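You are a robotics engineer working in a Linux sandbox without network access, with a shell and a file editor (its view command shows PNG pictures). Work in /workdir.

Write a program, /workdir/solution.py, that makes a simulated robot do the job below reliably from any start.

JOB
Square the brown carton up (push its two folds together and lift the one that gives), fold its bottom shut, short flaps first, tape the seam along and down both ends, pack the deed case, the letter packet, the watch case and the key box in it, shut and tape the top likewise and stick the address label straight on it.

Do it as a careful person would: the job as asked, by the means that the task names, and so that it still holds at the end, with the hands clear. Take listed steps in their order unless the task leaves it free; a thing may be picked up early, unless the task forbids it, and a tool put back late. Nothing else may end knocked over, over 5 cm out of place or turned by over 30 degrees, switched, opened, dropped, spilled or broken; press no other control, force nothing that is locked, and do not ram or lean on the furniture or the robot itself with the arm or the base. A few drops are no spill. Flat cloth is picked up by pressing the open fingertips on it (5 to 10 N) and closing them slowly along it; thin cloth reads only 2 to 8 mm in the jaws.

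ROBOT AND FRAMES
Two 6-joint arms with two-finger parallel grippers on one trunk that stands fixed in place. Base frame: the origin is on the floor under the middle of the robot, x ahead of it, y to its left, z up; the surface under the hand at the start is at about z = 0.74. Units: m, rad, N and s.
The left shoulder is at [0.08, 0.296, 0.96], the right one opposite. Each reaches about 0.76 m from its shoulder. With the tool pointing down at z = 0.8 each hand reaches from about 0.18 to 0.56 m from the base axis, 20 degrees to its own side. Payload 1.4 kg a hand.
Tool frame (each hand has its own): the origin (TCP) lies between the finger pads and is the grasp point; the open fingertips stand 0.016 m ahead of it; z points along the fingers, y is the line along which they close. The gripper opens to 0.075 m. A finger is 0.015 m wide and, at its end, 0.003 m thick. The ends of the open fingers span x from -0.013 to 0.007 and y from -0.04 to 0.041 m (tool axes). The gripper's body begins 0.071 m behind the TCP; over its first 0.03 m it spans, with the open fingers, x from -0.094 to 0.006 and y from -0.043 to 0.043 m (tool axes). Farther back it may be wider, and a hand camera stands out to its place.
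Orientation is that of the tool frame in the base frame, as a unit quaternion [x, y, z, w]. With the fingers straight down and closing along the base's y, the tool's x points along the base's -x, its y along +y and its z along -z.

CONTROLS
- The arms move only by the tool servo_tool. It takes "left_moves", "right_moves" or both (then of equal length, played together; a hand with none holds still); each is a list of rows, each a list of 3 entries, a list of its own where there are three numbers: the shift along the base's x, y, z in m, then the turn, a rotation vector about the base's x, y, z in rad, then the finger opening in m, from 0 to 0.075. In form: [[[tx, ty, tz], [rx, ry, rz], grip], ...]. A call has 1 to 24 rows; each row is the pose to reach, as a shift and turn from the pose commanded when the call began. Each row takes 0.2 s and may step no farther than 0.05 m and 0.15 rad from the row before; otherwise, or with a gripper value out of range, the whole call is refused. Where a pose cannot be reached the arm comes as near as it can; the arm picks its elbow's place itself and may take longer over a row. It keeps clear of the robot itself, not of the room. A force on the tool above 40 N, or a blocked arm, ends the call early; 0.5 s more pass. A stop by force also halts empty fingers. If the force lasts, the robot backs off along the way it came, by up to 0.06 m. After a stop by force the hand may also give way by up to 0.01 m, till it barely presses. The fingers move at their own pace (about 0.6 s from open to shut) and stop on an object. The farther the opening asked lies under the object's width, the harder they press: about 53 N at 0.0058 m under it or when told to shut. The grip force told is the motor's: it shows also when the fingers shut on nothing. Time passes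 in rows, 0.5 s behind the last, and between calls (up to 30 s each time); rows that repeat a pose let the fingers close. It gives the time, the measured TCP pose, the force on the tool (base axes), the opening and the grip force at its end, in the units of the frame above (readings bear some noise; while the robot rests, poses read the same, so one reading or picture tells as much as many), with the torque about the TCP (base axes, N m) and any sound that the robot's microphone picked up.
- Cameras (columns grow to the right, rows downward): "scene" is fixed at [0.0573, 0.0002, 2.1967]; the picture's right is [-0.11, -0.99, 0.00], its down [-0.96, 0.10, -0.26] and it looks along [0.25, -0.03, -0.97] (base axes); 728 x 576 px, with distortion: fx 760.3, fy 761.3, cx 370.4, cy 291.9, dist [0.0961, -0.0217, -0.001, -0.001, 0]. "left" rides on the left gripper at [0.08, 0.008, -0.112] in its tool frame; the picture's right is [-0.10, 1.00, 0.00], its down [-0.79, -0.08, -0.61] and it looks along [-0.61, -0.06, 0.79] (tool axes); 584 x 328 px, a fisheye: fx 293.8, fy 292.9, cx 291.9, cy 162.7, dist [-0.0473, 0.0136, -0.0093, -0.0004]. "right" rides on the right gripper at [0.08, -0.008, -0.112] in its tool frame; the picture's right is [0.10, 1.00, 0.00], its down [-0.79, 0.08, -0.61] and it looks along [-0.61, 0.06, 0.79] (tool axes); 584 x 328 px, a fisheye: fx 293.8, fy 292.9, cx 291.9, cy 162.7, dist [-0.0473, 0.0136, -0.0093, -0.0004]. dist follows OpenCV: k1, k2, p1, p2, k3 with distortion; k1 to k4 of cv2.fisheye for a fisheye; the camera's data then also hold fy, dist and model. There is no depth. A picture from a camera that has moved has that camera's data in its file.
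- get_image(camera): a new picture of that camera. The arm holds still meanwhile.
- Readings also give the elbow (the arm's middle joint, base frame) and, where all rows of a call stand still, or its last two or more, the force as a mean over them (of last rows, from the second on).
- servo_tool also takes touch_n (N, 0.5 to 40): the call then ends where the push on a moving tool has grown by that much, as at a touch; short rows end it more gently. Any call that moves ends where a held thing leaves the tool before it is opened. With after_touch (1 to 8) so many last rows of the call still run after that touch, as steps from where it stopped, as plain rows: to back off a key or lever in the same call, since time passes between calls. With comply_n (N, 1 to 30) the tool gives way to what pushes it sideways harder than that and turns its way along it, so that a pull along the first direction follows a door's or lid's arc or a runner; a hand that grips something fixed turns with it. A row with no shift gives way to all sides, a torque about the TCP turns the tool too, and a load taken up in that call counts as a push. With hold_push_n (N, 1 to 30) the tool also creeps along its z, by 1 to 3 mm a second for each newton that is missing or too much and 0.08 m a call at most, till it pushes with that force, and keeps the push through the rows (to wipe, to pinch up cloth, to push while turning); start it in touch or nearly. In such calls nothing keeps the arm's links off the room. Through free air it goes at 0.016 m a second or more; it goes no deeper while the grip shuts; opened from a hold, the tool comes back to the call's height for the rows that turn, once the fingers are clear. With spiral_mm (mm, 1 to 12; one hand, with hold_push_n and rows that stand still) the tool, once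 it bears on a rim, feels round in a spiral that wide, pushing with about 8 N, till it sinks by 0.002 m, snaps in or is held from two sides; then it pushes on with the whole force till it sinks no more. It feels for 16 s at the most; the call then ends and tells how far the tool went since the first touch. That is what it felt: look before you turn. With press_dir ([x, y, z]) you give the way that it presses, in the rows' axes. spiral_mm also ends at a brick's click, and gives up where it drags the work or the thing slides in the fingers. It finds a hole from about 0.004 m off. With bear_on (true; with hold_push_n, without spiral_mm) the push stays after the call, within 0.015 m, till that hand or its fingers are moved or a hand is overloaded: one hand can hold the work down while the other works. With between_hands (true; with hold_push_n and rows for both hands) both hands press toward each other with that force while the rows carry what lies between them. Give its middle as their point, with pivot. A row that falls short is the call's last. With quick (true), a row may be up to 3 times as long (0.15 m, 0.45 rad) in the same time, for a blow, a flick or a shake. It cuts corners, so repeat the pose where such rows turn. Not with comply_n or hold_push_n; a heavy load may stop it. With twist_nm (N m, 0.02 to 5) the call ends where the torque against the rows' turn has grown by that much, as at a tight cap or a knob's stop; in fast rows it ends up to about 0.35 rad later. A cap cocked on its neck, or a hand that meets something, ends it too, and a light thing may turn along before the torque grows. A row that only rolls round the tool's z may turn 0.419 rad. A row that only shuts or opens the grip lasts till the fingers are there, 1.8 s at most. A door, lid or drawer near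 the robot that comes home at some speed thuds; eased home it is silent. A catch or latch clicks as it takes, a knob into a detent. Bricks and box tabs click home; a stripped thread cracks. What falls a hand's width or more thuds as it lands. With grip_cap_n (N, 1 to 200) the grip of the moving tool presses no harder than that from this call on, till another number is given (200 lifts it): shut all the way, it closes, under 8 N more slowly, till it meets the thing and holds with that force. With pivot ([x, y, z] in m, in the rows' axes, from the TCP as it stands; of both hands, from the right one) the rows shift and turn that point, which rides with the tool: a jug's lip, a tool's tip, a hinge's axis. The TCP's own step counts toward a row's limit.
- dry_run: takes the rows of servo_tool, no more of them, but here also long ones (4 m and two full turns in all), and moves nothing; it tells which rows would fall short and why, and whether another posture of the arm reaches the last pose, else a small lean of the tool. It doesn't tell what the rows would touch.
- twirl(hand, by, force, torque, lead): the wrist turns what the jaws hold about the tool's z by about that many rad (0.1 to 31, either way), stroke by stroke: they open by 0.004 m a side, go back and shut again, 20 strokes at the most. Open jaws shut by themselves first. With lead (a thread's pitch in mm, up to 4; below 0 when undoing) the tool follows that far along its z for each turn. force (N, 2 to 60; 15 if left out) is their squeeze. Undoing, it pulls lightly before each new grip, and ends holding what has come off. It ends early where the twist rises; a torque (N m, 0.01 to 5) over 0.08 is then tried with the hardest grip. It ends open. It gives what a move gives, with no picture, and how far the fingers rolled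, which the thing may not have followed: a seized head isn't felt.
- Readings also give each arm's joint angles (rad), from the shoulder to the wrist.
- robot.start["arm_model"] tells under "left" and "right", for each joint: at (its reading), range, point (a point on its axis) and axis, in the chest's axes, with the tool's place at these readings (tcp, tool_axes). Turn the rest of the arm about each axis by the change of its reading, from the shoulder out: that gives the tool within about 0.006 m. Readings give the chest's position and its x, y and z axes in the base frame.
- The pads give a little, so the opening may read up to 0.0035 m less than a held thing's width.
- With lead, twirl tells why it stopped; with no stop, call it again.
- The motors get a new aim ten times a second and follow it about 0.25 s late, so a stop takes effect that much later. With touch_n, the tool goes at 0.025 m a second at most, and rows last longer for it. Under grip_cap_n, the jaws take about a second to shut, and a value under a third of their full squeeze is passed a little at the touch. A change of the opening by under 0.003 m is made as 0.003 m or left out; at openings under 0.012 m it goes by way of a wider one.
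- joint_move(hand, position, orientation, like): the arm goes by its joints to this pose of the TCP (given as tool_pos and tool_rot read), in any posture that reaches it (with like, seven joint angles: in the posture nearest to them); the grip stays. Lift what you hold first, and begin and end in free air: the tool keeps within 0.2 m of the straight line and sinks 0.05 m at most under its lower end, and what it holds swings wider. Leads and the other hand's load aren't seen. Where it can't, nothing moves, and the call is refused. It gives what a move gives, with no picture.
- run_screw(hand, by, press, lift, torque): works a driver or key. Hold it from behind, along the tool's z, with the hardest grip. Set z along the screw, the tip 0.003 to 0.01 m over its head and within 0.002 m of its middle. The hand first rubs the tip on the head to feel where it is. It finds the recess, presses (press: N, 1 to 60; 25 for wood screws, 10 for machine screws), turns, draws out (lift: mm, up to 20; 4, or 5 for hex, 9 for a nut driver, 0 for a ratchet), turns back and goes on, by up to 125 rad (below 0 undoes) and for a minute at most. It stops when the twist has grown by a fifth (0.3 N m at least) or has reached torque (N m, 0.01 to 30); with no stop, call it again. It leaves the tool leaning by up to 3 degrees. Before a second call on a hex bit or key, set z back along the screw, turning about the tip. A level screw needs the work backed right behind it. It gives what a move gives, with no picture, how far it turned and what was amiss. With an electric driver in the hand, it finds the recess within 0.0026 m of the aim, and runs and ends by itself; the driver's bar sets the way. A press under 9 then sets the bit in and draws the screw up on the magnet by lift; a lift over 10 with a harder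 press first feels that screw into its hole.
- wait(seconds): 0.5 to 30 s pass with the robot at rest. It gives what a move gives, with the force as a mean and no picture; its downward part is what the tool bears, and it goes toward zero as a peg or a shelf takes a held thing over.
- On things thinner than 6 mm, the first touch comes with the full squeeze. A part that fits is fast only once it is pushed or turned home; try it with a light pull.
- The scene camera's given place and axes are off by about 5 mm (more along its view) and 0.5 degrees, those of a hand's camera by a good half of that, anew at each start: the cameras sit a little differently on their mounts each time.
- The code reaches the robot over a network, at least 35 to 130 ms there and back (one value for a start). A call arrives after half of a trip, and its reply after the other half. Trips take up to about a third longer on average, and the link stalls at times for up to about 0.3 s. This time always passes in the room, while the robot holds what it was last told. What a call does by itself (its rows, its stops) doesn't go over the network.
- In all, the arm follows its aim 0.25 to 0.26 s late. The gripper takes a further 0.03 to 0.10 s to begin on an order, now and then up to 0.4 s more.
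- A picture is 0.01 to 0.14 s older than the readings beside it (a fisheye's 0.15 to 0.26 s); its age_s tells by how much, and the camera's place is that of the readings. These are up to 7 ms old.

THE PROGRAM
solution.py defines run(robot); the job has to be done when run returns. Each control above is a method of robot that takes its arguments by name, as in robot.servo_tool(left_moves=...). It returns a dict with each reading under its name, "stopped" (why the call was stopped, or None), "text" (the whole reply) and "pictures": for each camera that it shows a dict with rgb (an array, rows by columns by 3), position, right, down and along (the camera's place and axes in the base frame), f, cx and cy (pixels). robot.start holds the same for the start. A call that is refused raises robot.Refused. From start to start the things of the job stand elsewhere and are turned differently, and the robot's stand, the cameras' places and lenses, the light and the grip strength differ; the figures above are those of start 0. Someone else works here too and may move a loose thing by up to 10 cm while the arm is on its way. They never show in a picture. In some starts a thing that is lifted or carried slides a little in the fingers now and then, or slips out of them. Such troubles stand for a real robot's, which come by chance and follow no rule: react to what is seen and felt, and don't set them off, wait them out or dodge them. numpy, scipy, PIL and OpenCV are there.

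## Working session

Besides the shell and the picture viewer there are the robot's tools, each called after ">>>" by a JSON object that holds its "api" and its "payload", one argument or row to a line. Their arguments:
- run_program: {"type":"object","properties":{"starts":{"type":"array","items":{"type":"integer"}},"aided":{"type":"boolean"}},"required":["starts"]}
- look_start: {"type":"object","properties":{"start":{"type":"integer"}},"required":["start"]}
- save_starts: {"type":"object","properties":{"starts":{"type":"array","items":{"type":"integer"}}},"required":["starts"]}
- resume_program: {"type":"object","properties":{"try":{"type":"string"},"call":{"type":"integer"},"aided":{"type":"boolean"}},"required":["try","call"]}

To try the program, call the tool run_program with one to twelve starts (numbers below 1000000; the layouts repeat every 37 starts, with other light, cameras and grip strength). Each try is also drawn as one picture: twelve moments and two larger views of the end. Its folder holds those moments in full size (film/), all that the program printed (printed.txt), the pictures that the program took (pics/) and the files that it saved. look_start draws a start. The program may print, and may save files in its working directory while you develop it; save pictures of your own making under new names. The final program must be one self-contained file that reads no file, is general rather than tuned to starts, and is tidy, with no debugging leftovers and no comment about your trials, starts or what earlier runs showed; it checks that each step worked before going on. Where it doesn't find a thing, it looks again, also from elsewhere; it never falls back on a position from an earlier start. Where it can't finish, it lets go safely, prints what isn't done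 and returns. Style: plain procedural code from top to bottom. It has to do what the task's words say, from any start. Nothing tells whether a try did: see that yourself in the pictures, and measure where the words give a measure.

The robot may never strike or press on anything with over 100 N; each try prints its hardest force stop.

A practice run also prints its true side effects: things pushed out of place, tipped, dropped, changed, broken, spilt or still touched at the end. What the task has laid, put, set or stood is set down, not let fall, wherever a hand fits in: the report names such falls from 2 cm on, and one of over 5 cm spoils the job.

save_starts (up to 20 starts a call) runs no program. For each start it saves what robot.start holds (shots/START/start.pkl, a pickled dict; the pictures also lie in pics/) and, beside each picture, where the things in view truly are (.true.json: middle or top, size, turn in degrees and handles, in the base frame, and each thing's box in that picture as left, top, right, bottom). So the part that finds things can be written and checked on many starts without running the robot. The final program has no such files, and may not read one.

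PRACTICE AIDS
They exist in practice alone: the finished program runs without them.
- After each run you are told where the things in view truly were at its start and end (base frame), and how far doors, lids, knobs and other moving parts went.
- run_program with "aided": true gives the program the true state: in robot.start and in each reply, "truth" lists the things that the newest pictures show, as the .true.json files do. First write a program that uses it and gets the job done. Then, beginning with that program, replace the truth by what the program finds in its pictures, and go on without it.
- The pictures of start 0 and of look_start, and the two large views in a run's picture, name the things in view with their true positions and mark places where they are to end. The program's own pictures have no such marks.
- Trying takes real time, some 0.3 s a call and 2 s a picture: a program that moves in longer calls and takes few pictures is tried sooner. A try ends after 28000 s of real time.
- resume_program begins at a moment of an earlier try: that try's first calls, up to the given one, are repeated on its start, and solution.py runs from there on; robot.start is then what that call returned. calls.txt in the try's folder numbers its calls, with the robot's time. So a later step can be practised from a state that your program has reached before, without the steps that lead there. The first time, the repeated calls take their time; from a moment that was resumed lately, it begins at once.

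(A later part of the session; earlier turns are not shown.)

```bash
cd /workdir && ls dev dev/src runs | head -100 && wc -l dev/src/*.py && cat dev/src/a_core.py
```

```text
dev:
__pycache__
aim.py
body.py
calfit.py
calglob.py
calglob2.py
cam.py
ck
ck.py
dv.py
fake.py
gunik.py
kin.py
layouts.py
lib.py
orient.py
plan.py
reach.py
seq_clamp.py
sheet.py
src
t1.py
t2.py
t3.py
t4.py

dev/src:
a_core.py
b_route.py
c_see.py
d_things.py
e_carton.py

runs:
003_start3
004_start3
005_start3
006_start3
007_start35
008_start35
009_start35
009_start4
010_start35
011_start35
012_start35
013_start35
014_start35
015_start35
016_start35
017_start35
018_start35
019_start35
020_start4
021_start4
022_start4
023_start4
024_start4
025_start4
026_start4
027_start4
028_start4
029_start4
030_start41
030_start78
031_start4
032_start4
033_start4
034_start4
035_start4
036_start4
037_start4
038_start4
039_start4
040_start4
  279 dev/src/a_core.py
   76 dev/src/b_route.py
  193 dev/src/c_see.py
  106 dev/src/d_things.py
   98 dev/src/e_carton.py
  752 total
"""Squares up the brown carton, tapes its bottom, packs it, tapes its top and labels it."""
import cv2
import numpy as np
from scipy.optimize import least_squares
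from scipy.spatial.transform import Rotation

HANDS = ("left", "right")
SIDE = {"left": 1, "right": -1}
X, Y, Z = np.eye(3)
DOWN = np.diag([-1.0, 1.0, -1.0])
TABLE = 0.74
OPEN = 0.075
TIP = np.array([-0.003, 0.0, 0.016])

JOINT_LOW = np.array([-2.583, -1.536, 0.35, -1.536, 0.035, -2.059])
JOINT_HIGH = np.array([3.019, 2.059, 3.054, 1.536, 3.107, 2.059])
STIFFNESS = np.array([290.0, 290.0, 290.0, 12.0, 13.5, 10.0])
MOUNTING_PLATE = (np.array([0.05, 0.0, 0.861]), np.eye(3), np.array([0.121, 0.425, 0.031]))

STATE = {}
ARM = {}
THINGS = {}


class Trouble(Exception):
    """A step did not work."""


# ---------------------------------------------------------------- geometry

def unit(v):
    v = np.asarray(v, float)
    return v / np.linalg.norm(v, axis=-1, keepdims=True)


def rot(vector):
    return cv2.Rodrigues(np.asarray(vector, float))[0]


def rotvec(matrix):
    return Rotation.from_matrix(matrix).as_rotvec()


def yawed(angle):
    return rot([0, 0, angle])


def wrap(angle, period=2 * np.pi):
    return (angle + period / 2) % period - period / 2


def axes_from(z, x):
    """Axes with this z, and with x as near to the given one as may be."""
    z = unit(z)
    x = unit(x - z * np.dot(x, z))
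    return np.column_stack([x, np.cross(z, x), z])


def box_corners(half):
    return np.array([[i, j, k] for i in (-1, 1) for j in (-1, 1) for k in (-1, 1)]) * half


def box_gap(centres, radii, box):
    """How far some balls stay from a box (middle, axes, half sizes)."""
    out = np.abs((centres - box[0]) @ box[1]) - box[2]
    return (np.linalg.norm(np.maximum(out, 0), axis=1) + np.minimum(out.max(1), 0) - radii).min()


# ---------------------------------------------------------------- the arms' build

def chain(hand, q):
    """Tool position, tool axes, and a point on and the axis of each joint."""
    s = SIDE[hand]
    axes = np.array([[0, 0, -s], Y, Y, Y, [-s, 0, 0], Y], float)
    links = np.array([[0.06, 0.3 * s, 0.92], [0.02, 0, 0.04], [0, 0, 0.264], [-0.06, 0, 0.245], [0, 0, 0.074],
                      [0, 0, 0]])
    place, turn, points = np.zeros(3), np.eye(3), np.zeros((6, 3))
    for i in range(6):
        place = points[i] = place + turn @ links[i]
        turn = turn @ rot(axes[i] * q[i])
        axes[i] = turn @ axes[i]
    return place + turn @ [0.044, -0.1663 * s, 0], turn @ [[1, 0, 0], [0, 0, -s], [0, s, 0]], points, axes


def joints_for(hand, pose):
    """The joint angles that give a tool pose; None where it is too far off."""
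    s = SIDE[hand]
    wrist = pose[0] - pose[1] @ [0.044, 0, 0.1663] - [0.06, 0.3 * s, 0.96]
    swing = np.arctan2(wrist[1], wrist[0])
    local = yawed(-swing) @ pose[1]
    pitch = np.arctan2(local[0, 2], local[2, 2]) % (2 * np.pi)
    out = np.hypot(wrist[0], wrist[1]) - 0.02 - 0.074 * np.sin(pitch)
    up = wrist[2] - 0.074 * np.cos(pitch)
    upper, lower = 0.264, np.hypot(0.06, 0.245)
    cosine = (out ** 2 + up ** 2 - upper ** 2 - lower ** 2) / (2 * upper * lower)
    if abs(cosine) > 1:
        return None
    bend = np.arccos(cosine)
    shoulder = np.arctan2(out, up) - np.arctan2(lower * np.sin(bend), upper + lower * cosine)
    elbow = bend + np.arctan2(0.06, 0.245)
    return np.array([-s * swing, shoulder, elbow, wrap(pitch - shoulder - elbow),
                     np.arccos(np.clip(-s * local[1, 2], -1, 1)), np.arctan2(-s * local[1, 0], local[1, 1])])


def reach_margin(hand, pose):
    """How many radians the joints stay from their ends."""
    q = joints_for(hand, pose)
    return -1.0 if q is None else min((q - JOINT_LOW).min(), (JOINT_HIGH - q).min())


def hand_balls(opening):
    """Balls (x, y, z, radius) round fingers, gripper and camera; the first six are the fingers' ends."""
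    half = opening / 2
    finger = [(-0.003, half + 0.002, 0.009, 0.007), (-0.008, half + 0.004, -0.008, 0.012),
              (-0.018, half + 0.006, -0.028, 0.018), (-0.012, half + 0.01, -0.055, 0.018),
              (-0.044, half + 0.01, -0.052, 0.02), (-0.076, half + 0.01, -0.058, 0.018),
              (-0.012, 0.025, -0.086, 0.022), (-0.044, 0.025, -0.086, 0.022), (-0.076, 0.025, -0.086, 0.022)]
    balls = [(x, s * y, z, r) for x, y, z, r in finger for s in (-1, 1)]
    balls += [(-0.044, 0, z, 0.034) for z in (-0.115, -0.14, -0.166)]
    return np.array(balls + [(0.04, 0, -0.115, 0.018), (0.085, 0, -0.122, 0.03)])


def arm_balls(hand, pose, opening):
    """Centres and radii of balls round the hand, what it holds, the wrist and the forearm."""
    balls = np.vstack([hand_balls(opening), ARM[hand]["held balls"]])
    centres, radii = pose[0] + balls[:, :3] @ pose[1].T, balls[:, 3]
    q = joints_for(hand, pose)
    if q is None:
        return centres, radii
    _, _, points, axes = chain(hand, q)
    motor = points[4] + np.outer([0.03, 0.068], axes[4] * SIDE[hand])
    forearm = np.linspace(points[2], points[3], 6)
    return np.vstack([centres, motor, forearm]), np.r_[radii, 0.04, 0.04, 0.05, [0.04] * 4, 0.045]


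def arms_gap(one, other):
    return (np.linalg.norm(one[0][:, None] - other[0], axis=2) - one[1][:, None] - other[1]).min()


def joint_torques(hand, q, loads):
    """What outer forces (point in the tool's frame, force) do at the joints."""
    place, turn, points, axes = chain(hand, q)
    return sum(((axes * np.cross(place + turn @ at - points, force)).sum(1) for at, force in loads), np.zeros(6))


# ---------------------------------------------------------------- moving
# A pose is (position, axes) or (position, axes, push): where the tool truly is to be, and with
# what force it is to bear on the work there. The soft joints are commanded beyond it to match.

def read_joints(hand):
    return np.array(STATE["reply"][hand + "_joint angles"])[[0, 1, 3, 4, 5, 6]]


def read_pose(hand):
    reply = STATE["reply"]
    return np.array(reply[hand + "_tool_pos"], float), Rotation.from_quat(reply[hand + "_tool_rot"]).as_matrix()


def true_pose(hand):
    place, turn, _, _ = chain(hand, read_joints(hand) + ARM[hand]["offset"])
    return place + ARM[hand]["shift"], turn


def opening_of(hand):
    return STATE["reply"][hand + "_gripper_width"]


def begin(robot):
    STATE.update(robot=robot, reply=robot.start, table={}, work=None)
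    THINGS.clear()
    for hand in HANDS:
        ARM[hand] = {"sent": read_pose(hand), "aim": read_pose(hand), "opening": min(OPEN, opening_of(hand)),
                     "offset": np.zeros(6), "shift": np.zeros(3), "mount": np.zeros(6), "trim": np.zeros(6),
                     "weight": [], "point": TIP, "held balls": np.zeros((0, 4))}


def command_for(hand, pose):
    arm = ARM[hand]
    q = joints_for(hand, (pose[0] - arm["shift"], pose[1]))
    if q is None:
        raise Trouble("a place is out of the %s arm's reach" % hand)
    loads = arm["weight"] + [(arm["point"], -np.asarray(push, float)) for push in pose[2:]]
    q = q - arm["offset"] + arm["trim"] - joint_torques(hand, q, loads) / STIFFNESS
    return chain(hand, np.clip(q, JOINT_LOW + 0.01, JOINT_HIGH - 0.01))[:2]


def between(a, b, count):
    """Poses in even steps from a (left out) to b."""
    turn = rotvec(b[1] @ a[1].T)
    pushes = [np.asarray(pose[2], float) if len(pose) > 2 else np.zeros(3) for pose in (a, b)]
    return [(a[0] + (b[0] - a[0]) * t, rot(turn * t) @ a[1], pushes[0] + (pushes[1] - pushes[0]) * t)
            for t in np.arange(1, count + 1) / count]


def steps_between(a, b, step, turn):
    return max(1, int(np.ceil(max(np.linalg.norm(b[0] - a[0]) / step, np.linalg.norm(rotvec(b[1] @ a[1].T)) / turn))))


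def play(paths, jaws=(), **options):
    """Runs lists of poses, one list a hand, side by side, while the jaws named go evenly to new openings.
    Tells whether they ran to their end."""
    rows, last = {hand: [] for hand in paths}, {hand: ARM[hand]["sent"] for hand in paths}
    for i in range(max(map(len, paths.values()))):
        ahead = {hand: command_for(hand, path[min(i, len(path) - 1)]) for hand, path in paths.items()}
        count = max(steps_between(last[hand], ahead[hand], 0.048, 0.147) for hand in paths)
        for hand in paths:
            rows[hand] += between(last[hand], ahead[hand], count)
        last = ahead
    total = max(map(len, rows.values()))
    openings = {hand: np.linspace(ARM[hand]["opening"], dict(jaws).get(hand, ARM[hand]["opening"]), total + 1)[1:]
                for hand in paths}
    for part in np.array_split(np.arange(total), -(-total // 24)):
        moves = {}
        for hand in paths:
            place, turn = ARM[hand]["sent"]
            moves[hand + "_moves"] = [[(rows[hand][i][0] - place).tolist(), rotvec(rows[hand][i][1] @ turn.T).tolist(),
                                       float(openings[hand][i])] for i in part]
            ARM[hand]["opening"] = openings[hand][part[-1]]
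        reply = STATE["reply"] = STATE["robot"].servo_tool(**moves, **options)
        if reply["stopped"]:
            for hand in paths:
                way = [ARM[hand]["sent"]] + [rows[hand][i] for i in part]
                ARM[hand].update(sent=pose_at_stop(hand, way), aim=true_pose(hand))
            return False
        for hand in paths:
            ARM[hand]["sent"] = rows[hand][part[-1]][:2]
    for hand, path in paths.items():
        ARM[hand]["aim"] = path[-1]
    return True


def motor_torques(hand):
    """What the joints bear beyond the arm's own weight."""
    place, _, points, axes = chain(hand, read_joints(hand))
    force, torque = (np.array(STATE["reply"][hand + name]) for name in ("_force", "_ft_torque"))
    return (axes * (np.cross(place - points, force) + torque)).sum(1)


def pose_at_stop(hand, way):
    """The pose that stays commanded when a call has ended early."""
    if "row's line" not in STATE["reply"]["stopped"]:
        return read_pose(hand)
    poses = [pose[:2] for a, b in zip(way, way[1:]) for pose in between(a, b, 20)]
    return min(poses, key=lambda pose: np.linalg.norm(pose[0] - read_pose(hand)[0]))


def lines(ways, step, turn):
    paths, last = {hand: [] for hand in ways}, {hand: ARM[hand]["aim"] for hand in ways}
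    for i in range(max(map(len, ways.values()))):
        ahead = {hand: way[min(i, len(way) - 1)] for hand, way in ways.items()}
        count = max(steps_between(last[hand], ahead[hand], step, turn) for hand in ways)
        for hand in ways:
            paths[hand] += between(last[hand], ahead[hand], count)
        last = ahead
    return paths


def move(ways, step=0.03, turn=0.12, **options):
    """Goes in straight lines through the given poses, the hands in step."""
    return play(lines(ways, step, turn), **options)


def shifted(pose, by, push=(0, 0, 0)):
    return pose[0] + by, pose[1], np.asarray(push, float)


def tip_pose(point, axes, push=(0, 0, 0)):
    """The tool pose that has the fingertips at a point."""
    return point - axes @ TIP, axes, np.asarray(push, float)


def set_opening(hands, opening, **options):
    for hand in hands:
        ARM[hand]["opening"] = opening
    return play({hand: [ARM[hand]["aim"]] for hand in hands}, **options)


def pause(seconds=0.5):
    STATE["reply"] = STATE["robot"].wait(seconds=seconds)
```

```bash
cd /workdir && cat dev/src/e_carton.py dev/dv.py solution.py
```

```text
# ---------------------------------------------------------------- squaring and turning the carton

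HALF = np.array([0.051, 0.123, 0.083])
EDGE = np.array([0.007, 0.0, 0.016])
SPREAD = 0.06


def carton_panels(angle=np.pi / 2, bottom=(0, 0, 0, 0), top=(0, 0, 0, 0)):
    """Boxes (middle, axes, half sizes) of the left, right, front and back walls, and of their bottom and top flaps.
    The carton's axes: x from its bottom to its top, y to the left, z from its front wall to its back wall."""
    rise = np.array([0, -np.cos(angle), np.sin(angle)])
    out = np.cross(rise, X)
    sides = [(0.12 * Y, out, 0.08, 0.047), (-0.12 * Y, -out, 0.08, 0.047), (-0.08 * rise, -Z, 0.12, 0.051), (0.08 * rise, Z, 0.12, 0.051)]
    panels = [(at + 0.0016 * normal, axes_from(normal, X), np.array([height, width, 0.0016])) for at, normal, width, height in sides]
    for end, folds in ((-1, bottom), (1, top)):
        for (at, normal, width, height), fold in zip(sides, folds):
            along = end * X * np.cos(fold) - normal * np.sin(fold)
            face = normal * np.cos(fold) + end * X * np.sin(fold)
            panels.append((at + end * height * X + 0.0016 * face + 0.04 * along, axes_from(face, along),
                           np.array([0.04, width - 0.002, 0.0016])))
    return panels


def carried(boxes, middle, axes):
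    return [(middle + axes @ at, axes @ turn, half) for at, turn, half in boxes]


def edge_pose(point, axes, push=(0, 0, 0)):
    """The tool pose that has the fingertips' edge on the camera's side at a point."""
    return point - axes @ EDGE, axes, np.asarray(push, float)


def inward(hand, lean, swing=0.0):
    """Tool axes that lean away from the carton's end, camera over it, and are swung about its length."""
    s = SIDE[hand]
    return rot([0, swing, 0]) @ rot([-s * lean, 0, 0]) @ axes_from(-Z, -s * Y)


def on_carton(hand, middle, axes, point, lean, swing, push):
    return edge_pose(middle + axes @ point, axes @ inward(hand, lean, swing), axes @ push)


def folds_held(spot, force, angle=0.035, lean=0.7, gap=0.0, above=0.0, opening=0.0):
    """Both hands' fingers in the folds, when the end walls have risen by an angle.
    Where the right jaws are open, it is their inner finger that lies in the fold."""
    middle, axes = placed(np.zeros(3), spot), yawed(spot[2])
    wall = np.array([0, -np.cos(angle), np.sin(angle)])
    points = {"left": [0, 0.12 + gap, 0.0025 + above],
              "right": 0.161 * wall + [0, -0.118 - gap, 0.0025 + above] - opening / 2 * rot([lean, 0, 0]) @ Y}
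    pushes = {"left": [0, -force * np.cos(angle) - np.sin(angle), 0 if above else -1.5],
              "right": -force * wall + Y * np.sin(angle)}
    return {hand: tip_pose(middle + axes @ points[hand], axes @ rot([-SIDE[hand] * lean, 0, 0]) @ DOWN, axes @ pushes[hand])
            for hand in HANDS}


def clamped(middle, axes, grip, force, gap=0.0, lean=1.0):
    """Both hands' open fingers on the end walls; grip is (x, z, swing) in the carton's axes."""
    return {hand: on_carton(hand, middle, axes, [grip[0], s * (HALF[1] + gap), grip[1]], lean, grip[2], [0, -s * force, 0])
            for hand, s in SIDE.items()}


def together(poses):
    return {hand: [both[hand] for both in poses] for hand in poses[0]}


def raise_walls(spot):
    """Pushes the flat carton's folds together and lifts the right one till the end walls stand upright."""
    play(together([folds_held(spot, force) for force in np.linspace(2, 16, 6)]
                  + [folds_held(spot, 16, angle) for angle in np.linspace(0.035, 0.2, 5)]))
    play(together([folds_held(spot, np.interp(angle, [0.2, 0.6], [14, 6]), angle) for angle in np.linspace(0.2, 0.75, 7)]))
    play(together([folds_held(spot, 6, 0.75, opening=w) for w in np.linspace(0, SPREAD, 5)[1:]]), {"right": SPREAD})
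    play(together([folds_held(spot, 6, angle, opening=SPREAD) for angle in np.linspace(0.75, np.pi / 2, 10)]))


def change_to_end_walls(spot, grip):
    """Takes the fingers from the folds to the end walls, one finger always keeping the carton from springing back."""
    middle, axes = placed(HALF[2] * Z, spot), yawed(spot[2])
    low = (grip[0], -0.012, grip[2])
    move({"left": [folds_held(spot, 0, np.pi / 2, gap=0.02, above=0.002)["left"],
                   folds_held(spot, 0, np.pi / 2, gap=0.025, above=0.05)["left"], clamped(middle, axes, low, 0, 0.02)["left"]]})
    set_opening(["left"], SPREAD)
    move({"left": [clamped(middle, axes, low, 0, 0.015)["left"], clamped(middle, axes, low, 0, 0.001)["left"]]}, 0.01)
    start, wall = ARM["right"]["aim"], axes @ inward("right", 1.0, grip[2])
    upper, lower = EDGE + SPREAD / 2 * Y, EDGE - SPREAD / 2 * Y
    corner = start[0] + start[1] @ (TIP + SPREAD / 2 * Y)
    tilts = [pose[1] for pose in between(start, (start[0], rot(-0.06 * axes[:, 0]) @ wall), 12)]
    play({"right": [(corner - turn @ (upper + (TIP - EDGE) * share), turn, start[2])
                    for turn, share in zip(tilts, np.linspace(1, 0, 12))]})
    foot = corner + wall @ (lower - upper) - 0.004 * axes[:, 1]
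    tilted = rot(0.22 * axes[:, 0]) @ wall
    down = middle + axes @ [grip[0], -HALF[1], grip[1]] + wall @ (lower - EDGE)
    move({"left": [clamped(middle, axes, low, 3)["left"]],
          "right": [(foot - tilted @ lower, tilted, 3 * axes[:, 1])]}, 0.006, 0.05)
    move({"left": [clamped(middle, axes, low, 3)["left"]] * 2,
          "right": [(down + 0.012 * Z - tilted @ lower, tilted, 3 * axes[:, 1]),
                    shifted(clamped(middle, axes, grip, 0)["right"], 0.008 * Z, 4 * axes[:, 1])]}, 0.006, 0.05)
"""dev harness: builds the program from src/, adds logging, checkpoints and truth"""
import glob,os,pickle,sys,types,copy
import numpy as np
np.set_printoptions(precision=3,suppress=True,linewidth=170)
def source(): return ''.join(open(f).read() for f in sorted(glob.glob('/workdir/dev/src/*.py')))
J=types.ModuleType('job'); open('/tmp/job.py','w').write(source()); exec(compile(source(),'/tmp/job.py','exec'),J.__dict__)
STOPLEN=[110]; TR={}; LOG=[]; VIEWS=[]
def fake(): return type(J.STATE['robot'].robot).__name__=='Fake'
class Spy:
    def __init__(s,r): s.robot=r; s.start=r.start; s.Refused=r.Refused
    def servo_tool(s,**k):
        r=s.robot.servo_tool(**k)
        if r['stopped']: print('   STOP t%.0f'%r['time_s'],r['stopped'][:STOPLEN[0]])
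        for l in r['text'].split('\n'):
            if 'stops so far' not in l and not l.startswith(('time_s','left_','right_','chest','left joints','right joints','stopped')): print('   NOTE t%.0f'%r['time_s'],l[:170])
        return r
    def wait(s,**k): return s.robot.wait(**k)
    def get_image(s,camera):
        r=s.robot.get_image(camera=camera)
        for t in r.get('truth') or []: TR[t['name']]=t
        s.last=r; return r
_play=J.play
def play(paths,jaws=(),**k):
    worst={}
    for h,P in paths.items():
        o=J.other_hand(h)
        for i,p in enumerate(P):
            op=paths[o][min(i,len(paths[o])-1)] if o in paths else J.ARM[o]['aim']
            names=['table','plate']+[n for n,t in J.THINGS.items() for b in t['boxes']]+['arm','ik']
            g=np.r_[J.gaps(h,p,J.arm_balls(o,op,J.ARM[o]['opening'])),min(J.reach_margin(h,p),.01)]; g[0]+=.006; g[-2]+=.005
            for n,d in zip(names,g):
                if n not in QUIET and d<worst.get((h[0],n),(-.001,))[0]: worst[h[0],n]=(round(float(d),3),i,len(P))
    if worst: print('   WARN',worst)
    if not fake() and any(n=='plate' and v[0]<-.012 or n=='ik' and v[0]<-.1 for (h,n),v in worst.items()): raise RuntimeError('plate or ik')
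    ok=_play(paths,jaws,**k)
    if ok and not fake():
        for h in paths:
            q=J.joints_for(h,J.ARM[h]['sent'])
            if q is not None: LOG.append((h,q,J.read_joints(h),J.motor_torques(h)))
    return ok
QUIET={'carton'}
J.play=play
_look=J.look
def look(c):
    v=_look(c); VIEWS.append(v); v['rgb']=J.STATE['robot'].last['pictures'][c]['rgb']; v['lens']={k:x for k,x in J.STATE['robot'].last['pictures'][c].items() if k!='rgb'}
    v['truth']=J.STATE['robot'].last.get('truth'); v['arm']=copy.deepcopy(J.ARM); v['t']=J.STATE['reply']['time_s']; return v
J.look=look
def start(robot,name=None):
    spy=Spy(robot)
    if 'left_tool_pos' not in spy.start: spy.start=robot.wait(seconds=.5)
    J.begin(spy)
    if name:
        a,b,c,t=pickle.load(open('/workdir/dev/ck/%s.pkl'%name,'rb')); J.STATE.update(a); J.ARM.update(b); J.THINGS.update(c); TR.update(t)
        if fake(): robot.cmd={h:J.ARM[h]['sent'] for h in J.HANDS}; J.STATE['reply']=robot.out()
def state(): return {k:v for k,v in J.STATE.items() if k not in('robot','reply') and k[0]!='rays'}
def mark(name):
    if fake(): return
    J.pause()
    pickle.dump((state(),J.ARM,J.THINGS,TR),open('/workdir/dev/ck/%s.pkl'%name,'wb'))
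    open('/workdir/dev/ck/%s.txt'%name,'w').write('%s %.1f'%(os.getcwd(),J.STATE['reply']['time_s']))
def finish():
    if fake(): return
    pickle.dump(([{k:x for k,x in v.items() if k not in('rays','colour')} for v in VIEWS],LOG,state(),J.ARM,J.THINGS),open('views.pkl','wb'))
def st(h,tag=''):
    if fake(): return
    p,R=J.true_pose(h); a=J.ARM[h]['aim']; r=J.STATE['reply']
    print(tag,h[0],'t%.0f'%r['time_s'],p,'err',((p-a[0])*1000).round(1),np.degrees(J.rotvec(R@a[1].T)).round(1),'F',r[h+'_force'],'w',r[h+'_gripper_width'])
def carton(tag='',cam='scene'):
    J.look(cam); out=[]
    for t in J.STATE['robot'].last.get('truth') or []:
        n=t['name']
        if n=='brown carton': out.append('C %s yaw %s tilt %s'%(t['centre'],t['yaw'],t['tilt']))
        elif n=='brown carton inside': out.append('I %s'%t['top'])
        elif n.startswith('brown carton') and 'now' in t and abs(t['now'])>=1 and 'back wall' not in n: out.append(''.join(w[:2] for w in n.split()[2:4])+' %.0f'%t['now'])
    print(tag,'' if fake() else ' | '.join(sorted(out)))
def load(run):
    """offline: views of a run, with the program's state as at its end"""
    d=sorted(glob.glob('/workdir/runs/*'),key=os.path.getmtime)[-1] if run=='last' else glob.glob('/workdir/runs/%s*'%run)[0]
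    V,L,a,b,c=pickle.load(open(d+'/views.pkl','rb'))
    for k in [k for k in J.STATE if k[0]=='rays']: del J.STATE[k]
    J.STATE.update(a); J.ARM.update(b); J.THINGS.clear(); J.THINGS.update(c)
    for v in V:
        if v['camera']!='scene': J.STATE['reply']={v['camera']+'_joint angles':np.insert(v['joints'],2,0)}
        v.update(J.view_of(v['camera'],dict(v['lens'],rgb=v['rgb'])))
    return V,L
def pixels(v,P):
    import cam
    c=dict(v['lens']); p,R=J.camera_pose(v); c['position']=p; c['right'],c['down'],c['along']=R.T; c['dist']=np.array(c['dist']); c['rgb']=v['rgb']
    return c if P is None else cam.project(c,P)
def from_truth(s):
    from layouts import truth
    T=truth(s); T.update(TR)
    for n,(size,_) in J.GOODS.items(): J.note(n,[*T[n]['centre'][:2],np.radians(T[n]['yaw'])],J.standing(size))
    t=T['address label']; a=np.radians(t['yaw']+90); J.note('feeder',[t['centre'][0]+.026*np.cos(a),t['centre'][1]+.026*np.sin(a),a],J.standing(J.FEEDER))
    t=T['red tape gun']; J.note('gun',[*t['centre'][:2],np.radians(t['yaw'])],J.standing([.11,.11,.06])+[.033,.007,0],J.standing([.13,.022,.045])+[-.088,-.017,0],J.standing([.07,.05,.06])+[.12,-.037,0])
X,Y,Z=np.eye(3); rad=np.radians; deg=np.degrees

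def walls(t=''):
    J.look('scene'); r=J.STATE['reply']
    if fake(): return
    new={x['name'][13:]:x for x in J.STATE['robot'].last.get('truth') or [] if x['name'].startswith('brown carton ')}
    a=[180-x['now'] if n=='back wall' else x['now'] for n,x in new.items() if n.endswith('wall') and 'now' in x]
    print(t,'t%.0f'%r['time_s'],r['left_force'],r['right_force'],'a',a[:1],*['%s%s'%(h[0],new[h+' wall']['centre']) for h in ('left','right','back') if h+' wall' in new][:2],
      *['%s%s %.0f'%(h[0],e[0],new['%s %s flap'%(h,e)]['now']) for e in('bottom','top') for h in('left','right','front','back') if abs(new.get('%s %s flap'%(h,e),{'now':0})['now'])>=1])
    return a[0] if a else None
import sys; sys.path.insert(0,'/workdir/dev')
from dv import *
def run(robot):
    start(robot,'clamp')
    try:
        s1=np.array([.415,.07,0]); T=J.together; g=(0,.01,-.92)
        mid=J.placed(np.array([0,0,.083]),s1)
        def P(up,F,f=0): return J.clamped(mid+up*Z,J.rot([0,f,0]),g,F)
        J.move(T([P(0,10)]),step=.006); walls('down')
        for up,f in ((.012,0),(.024,0),(.04,.2),(.05,.5)):
            J.move(T([P(up,10,f)]),step=.004,turn=.05,hold_push_n=10,between_hands=True)
            if (walls(' up %.3f'%up) or 90)<80: break
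            st('left'); st('right')
        print(J.STATE['reply']['text'])
    finally: finish()
```

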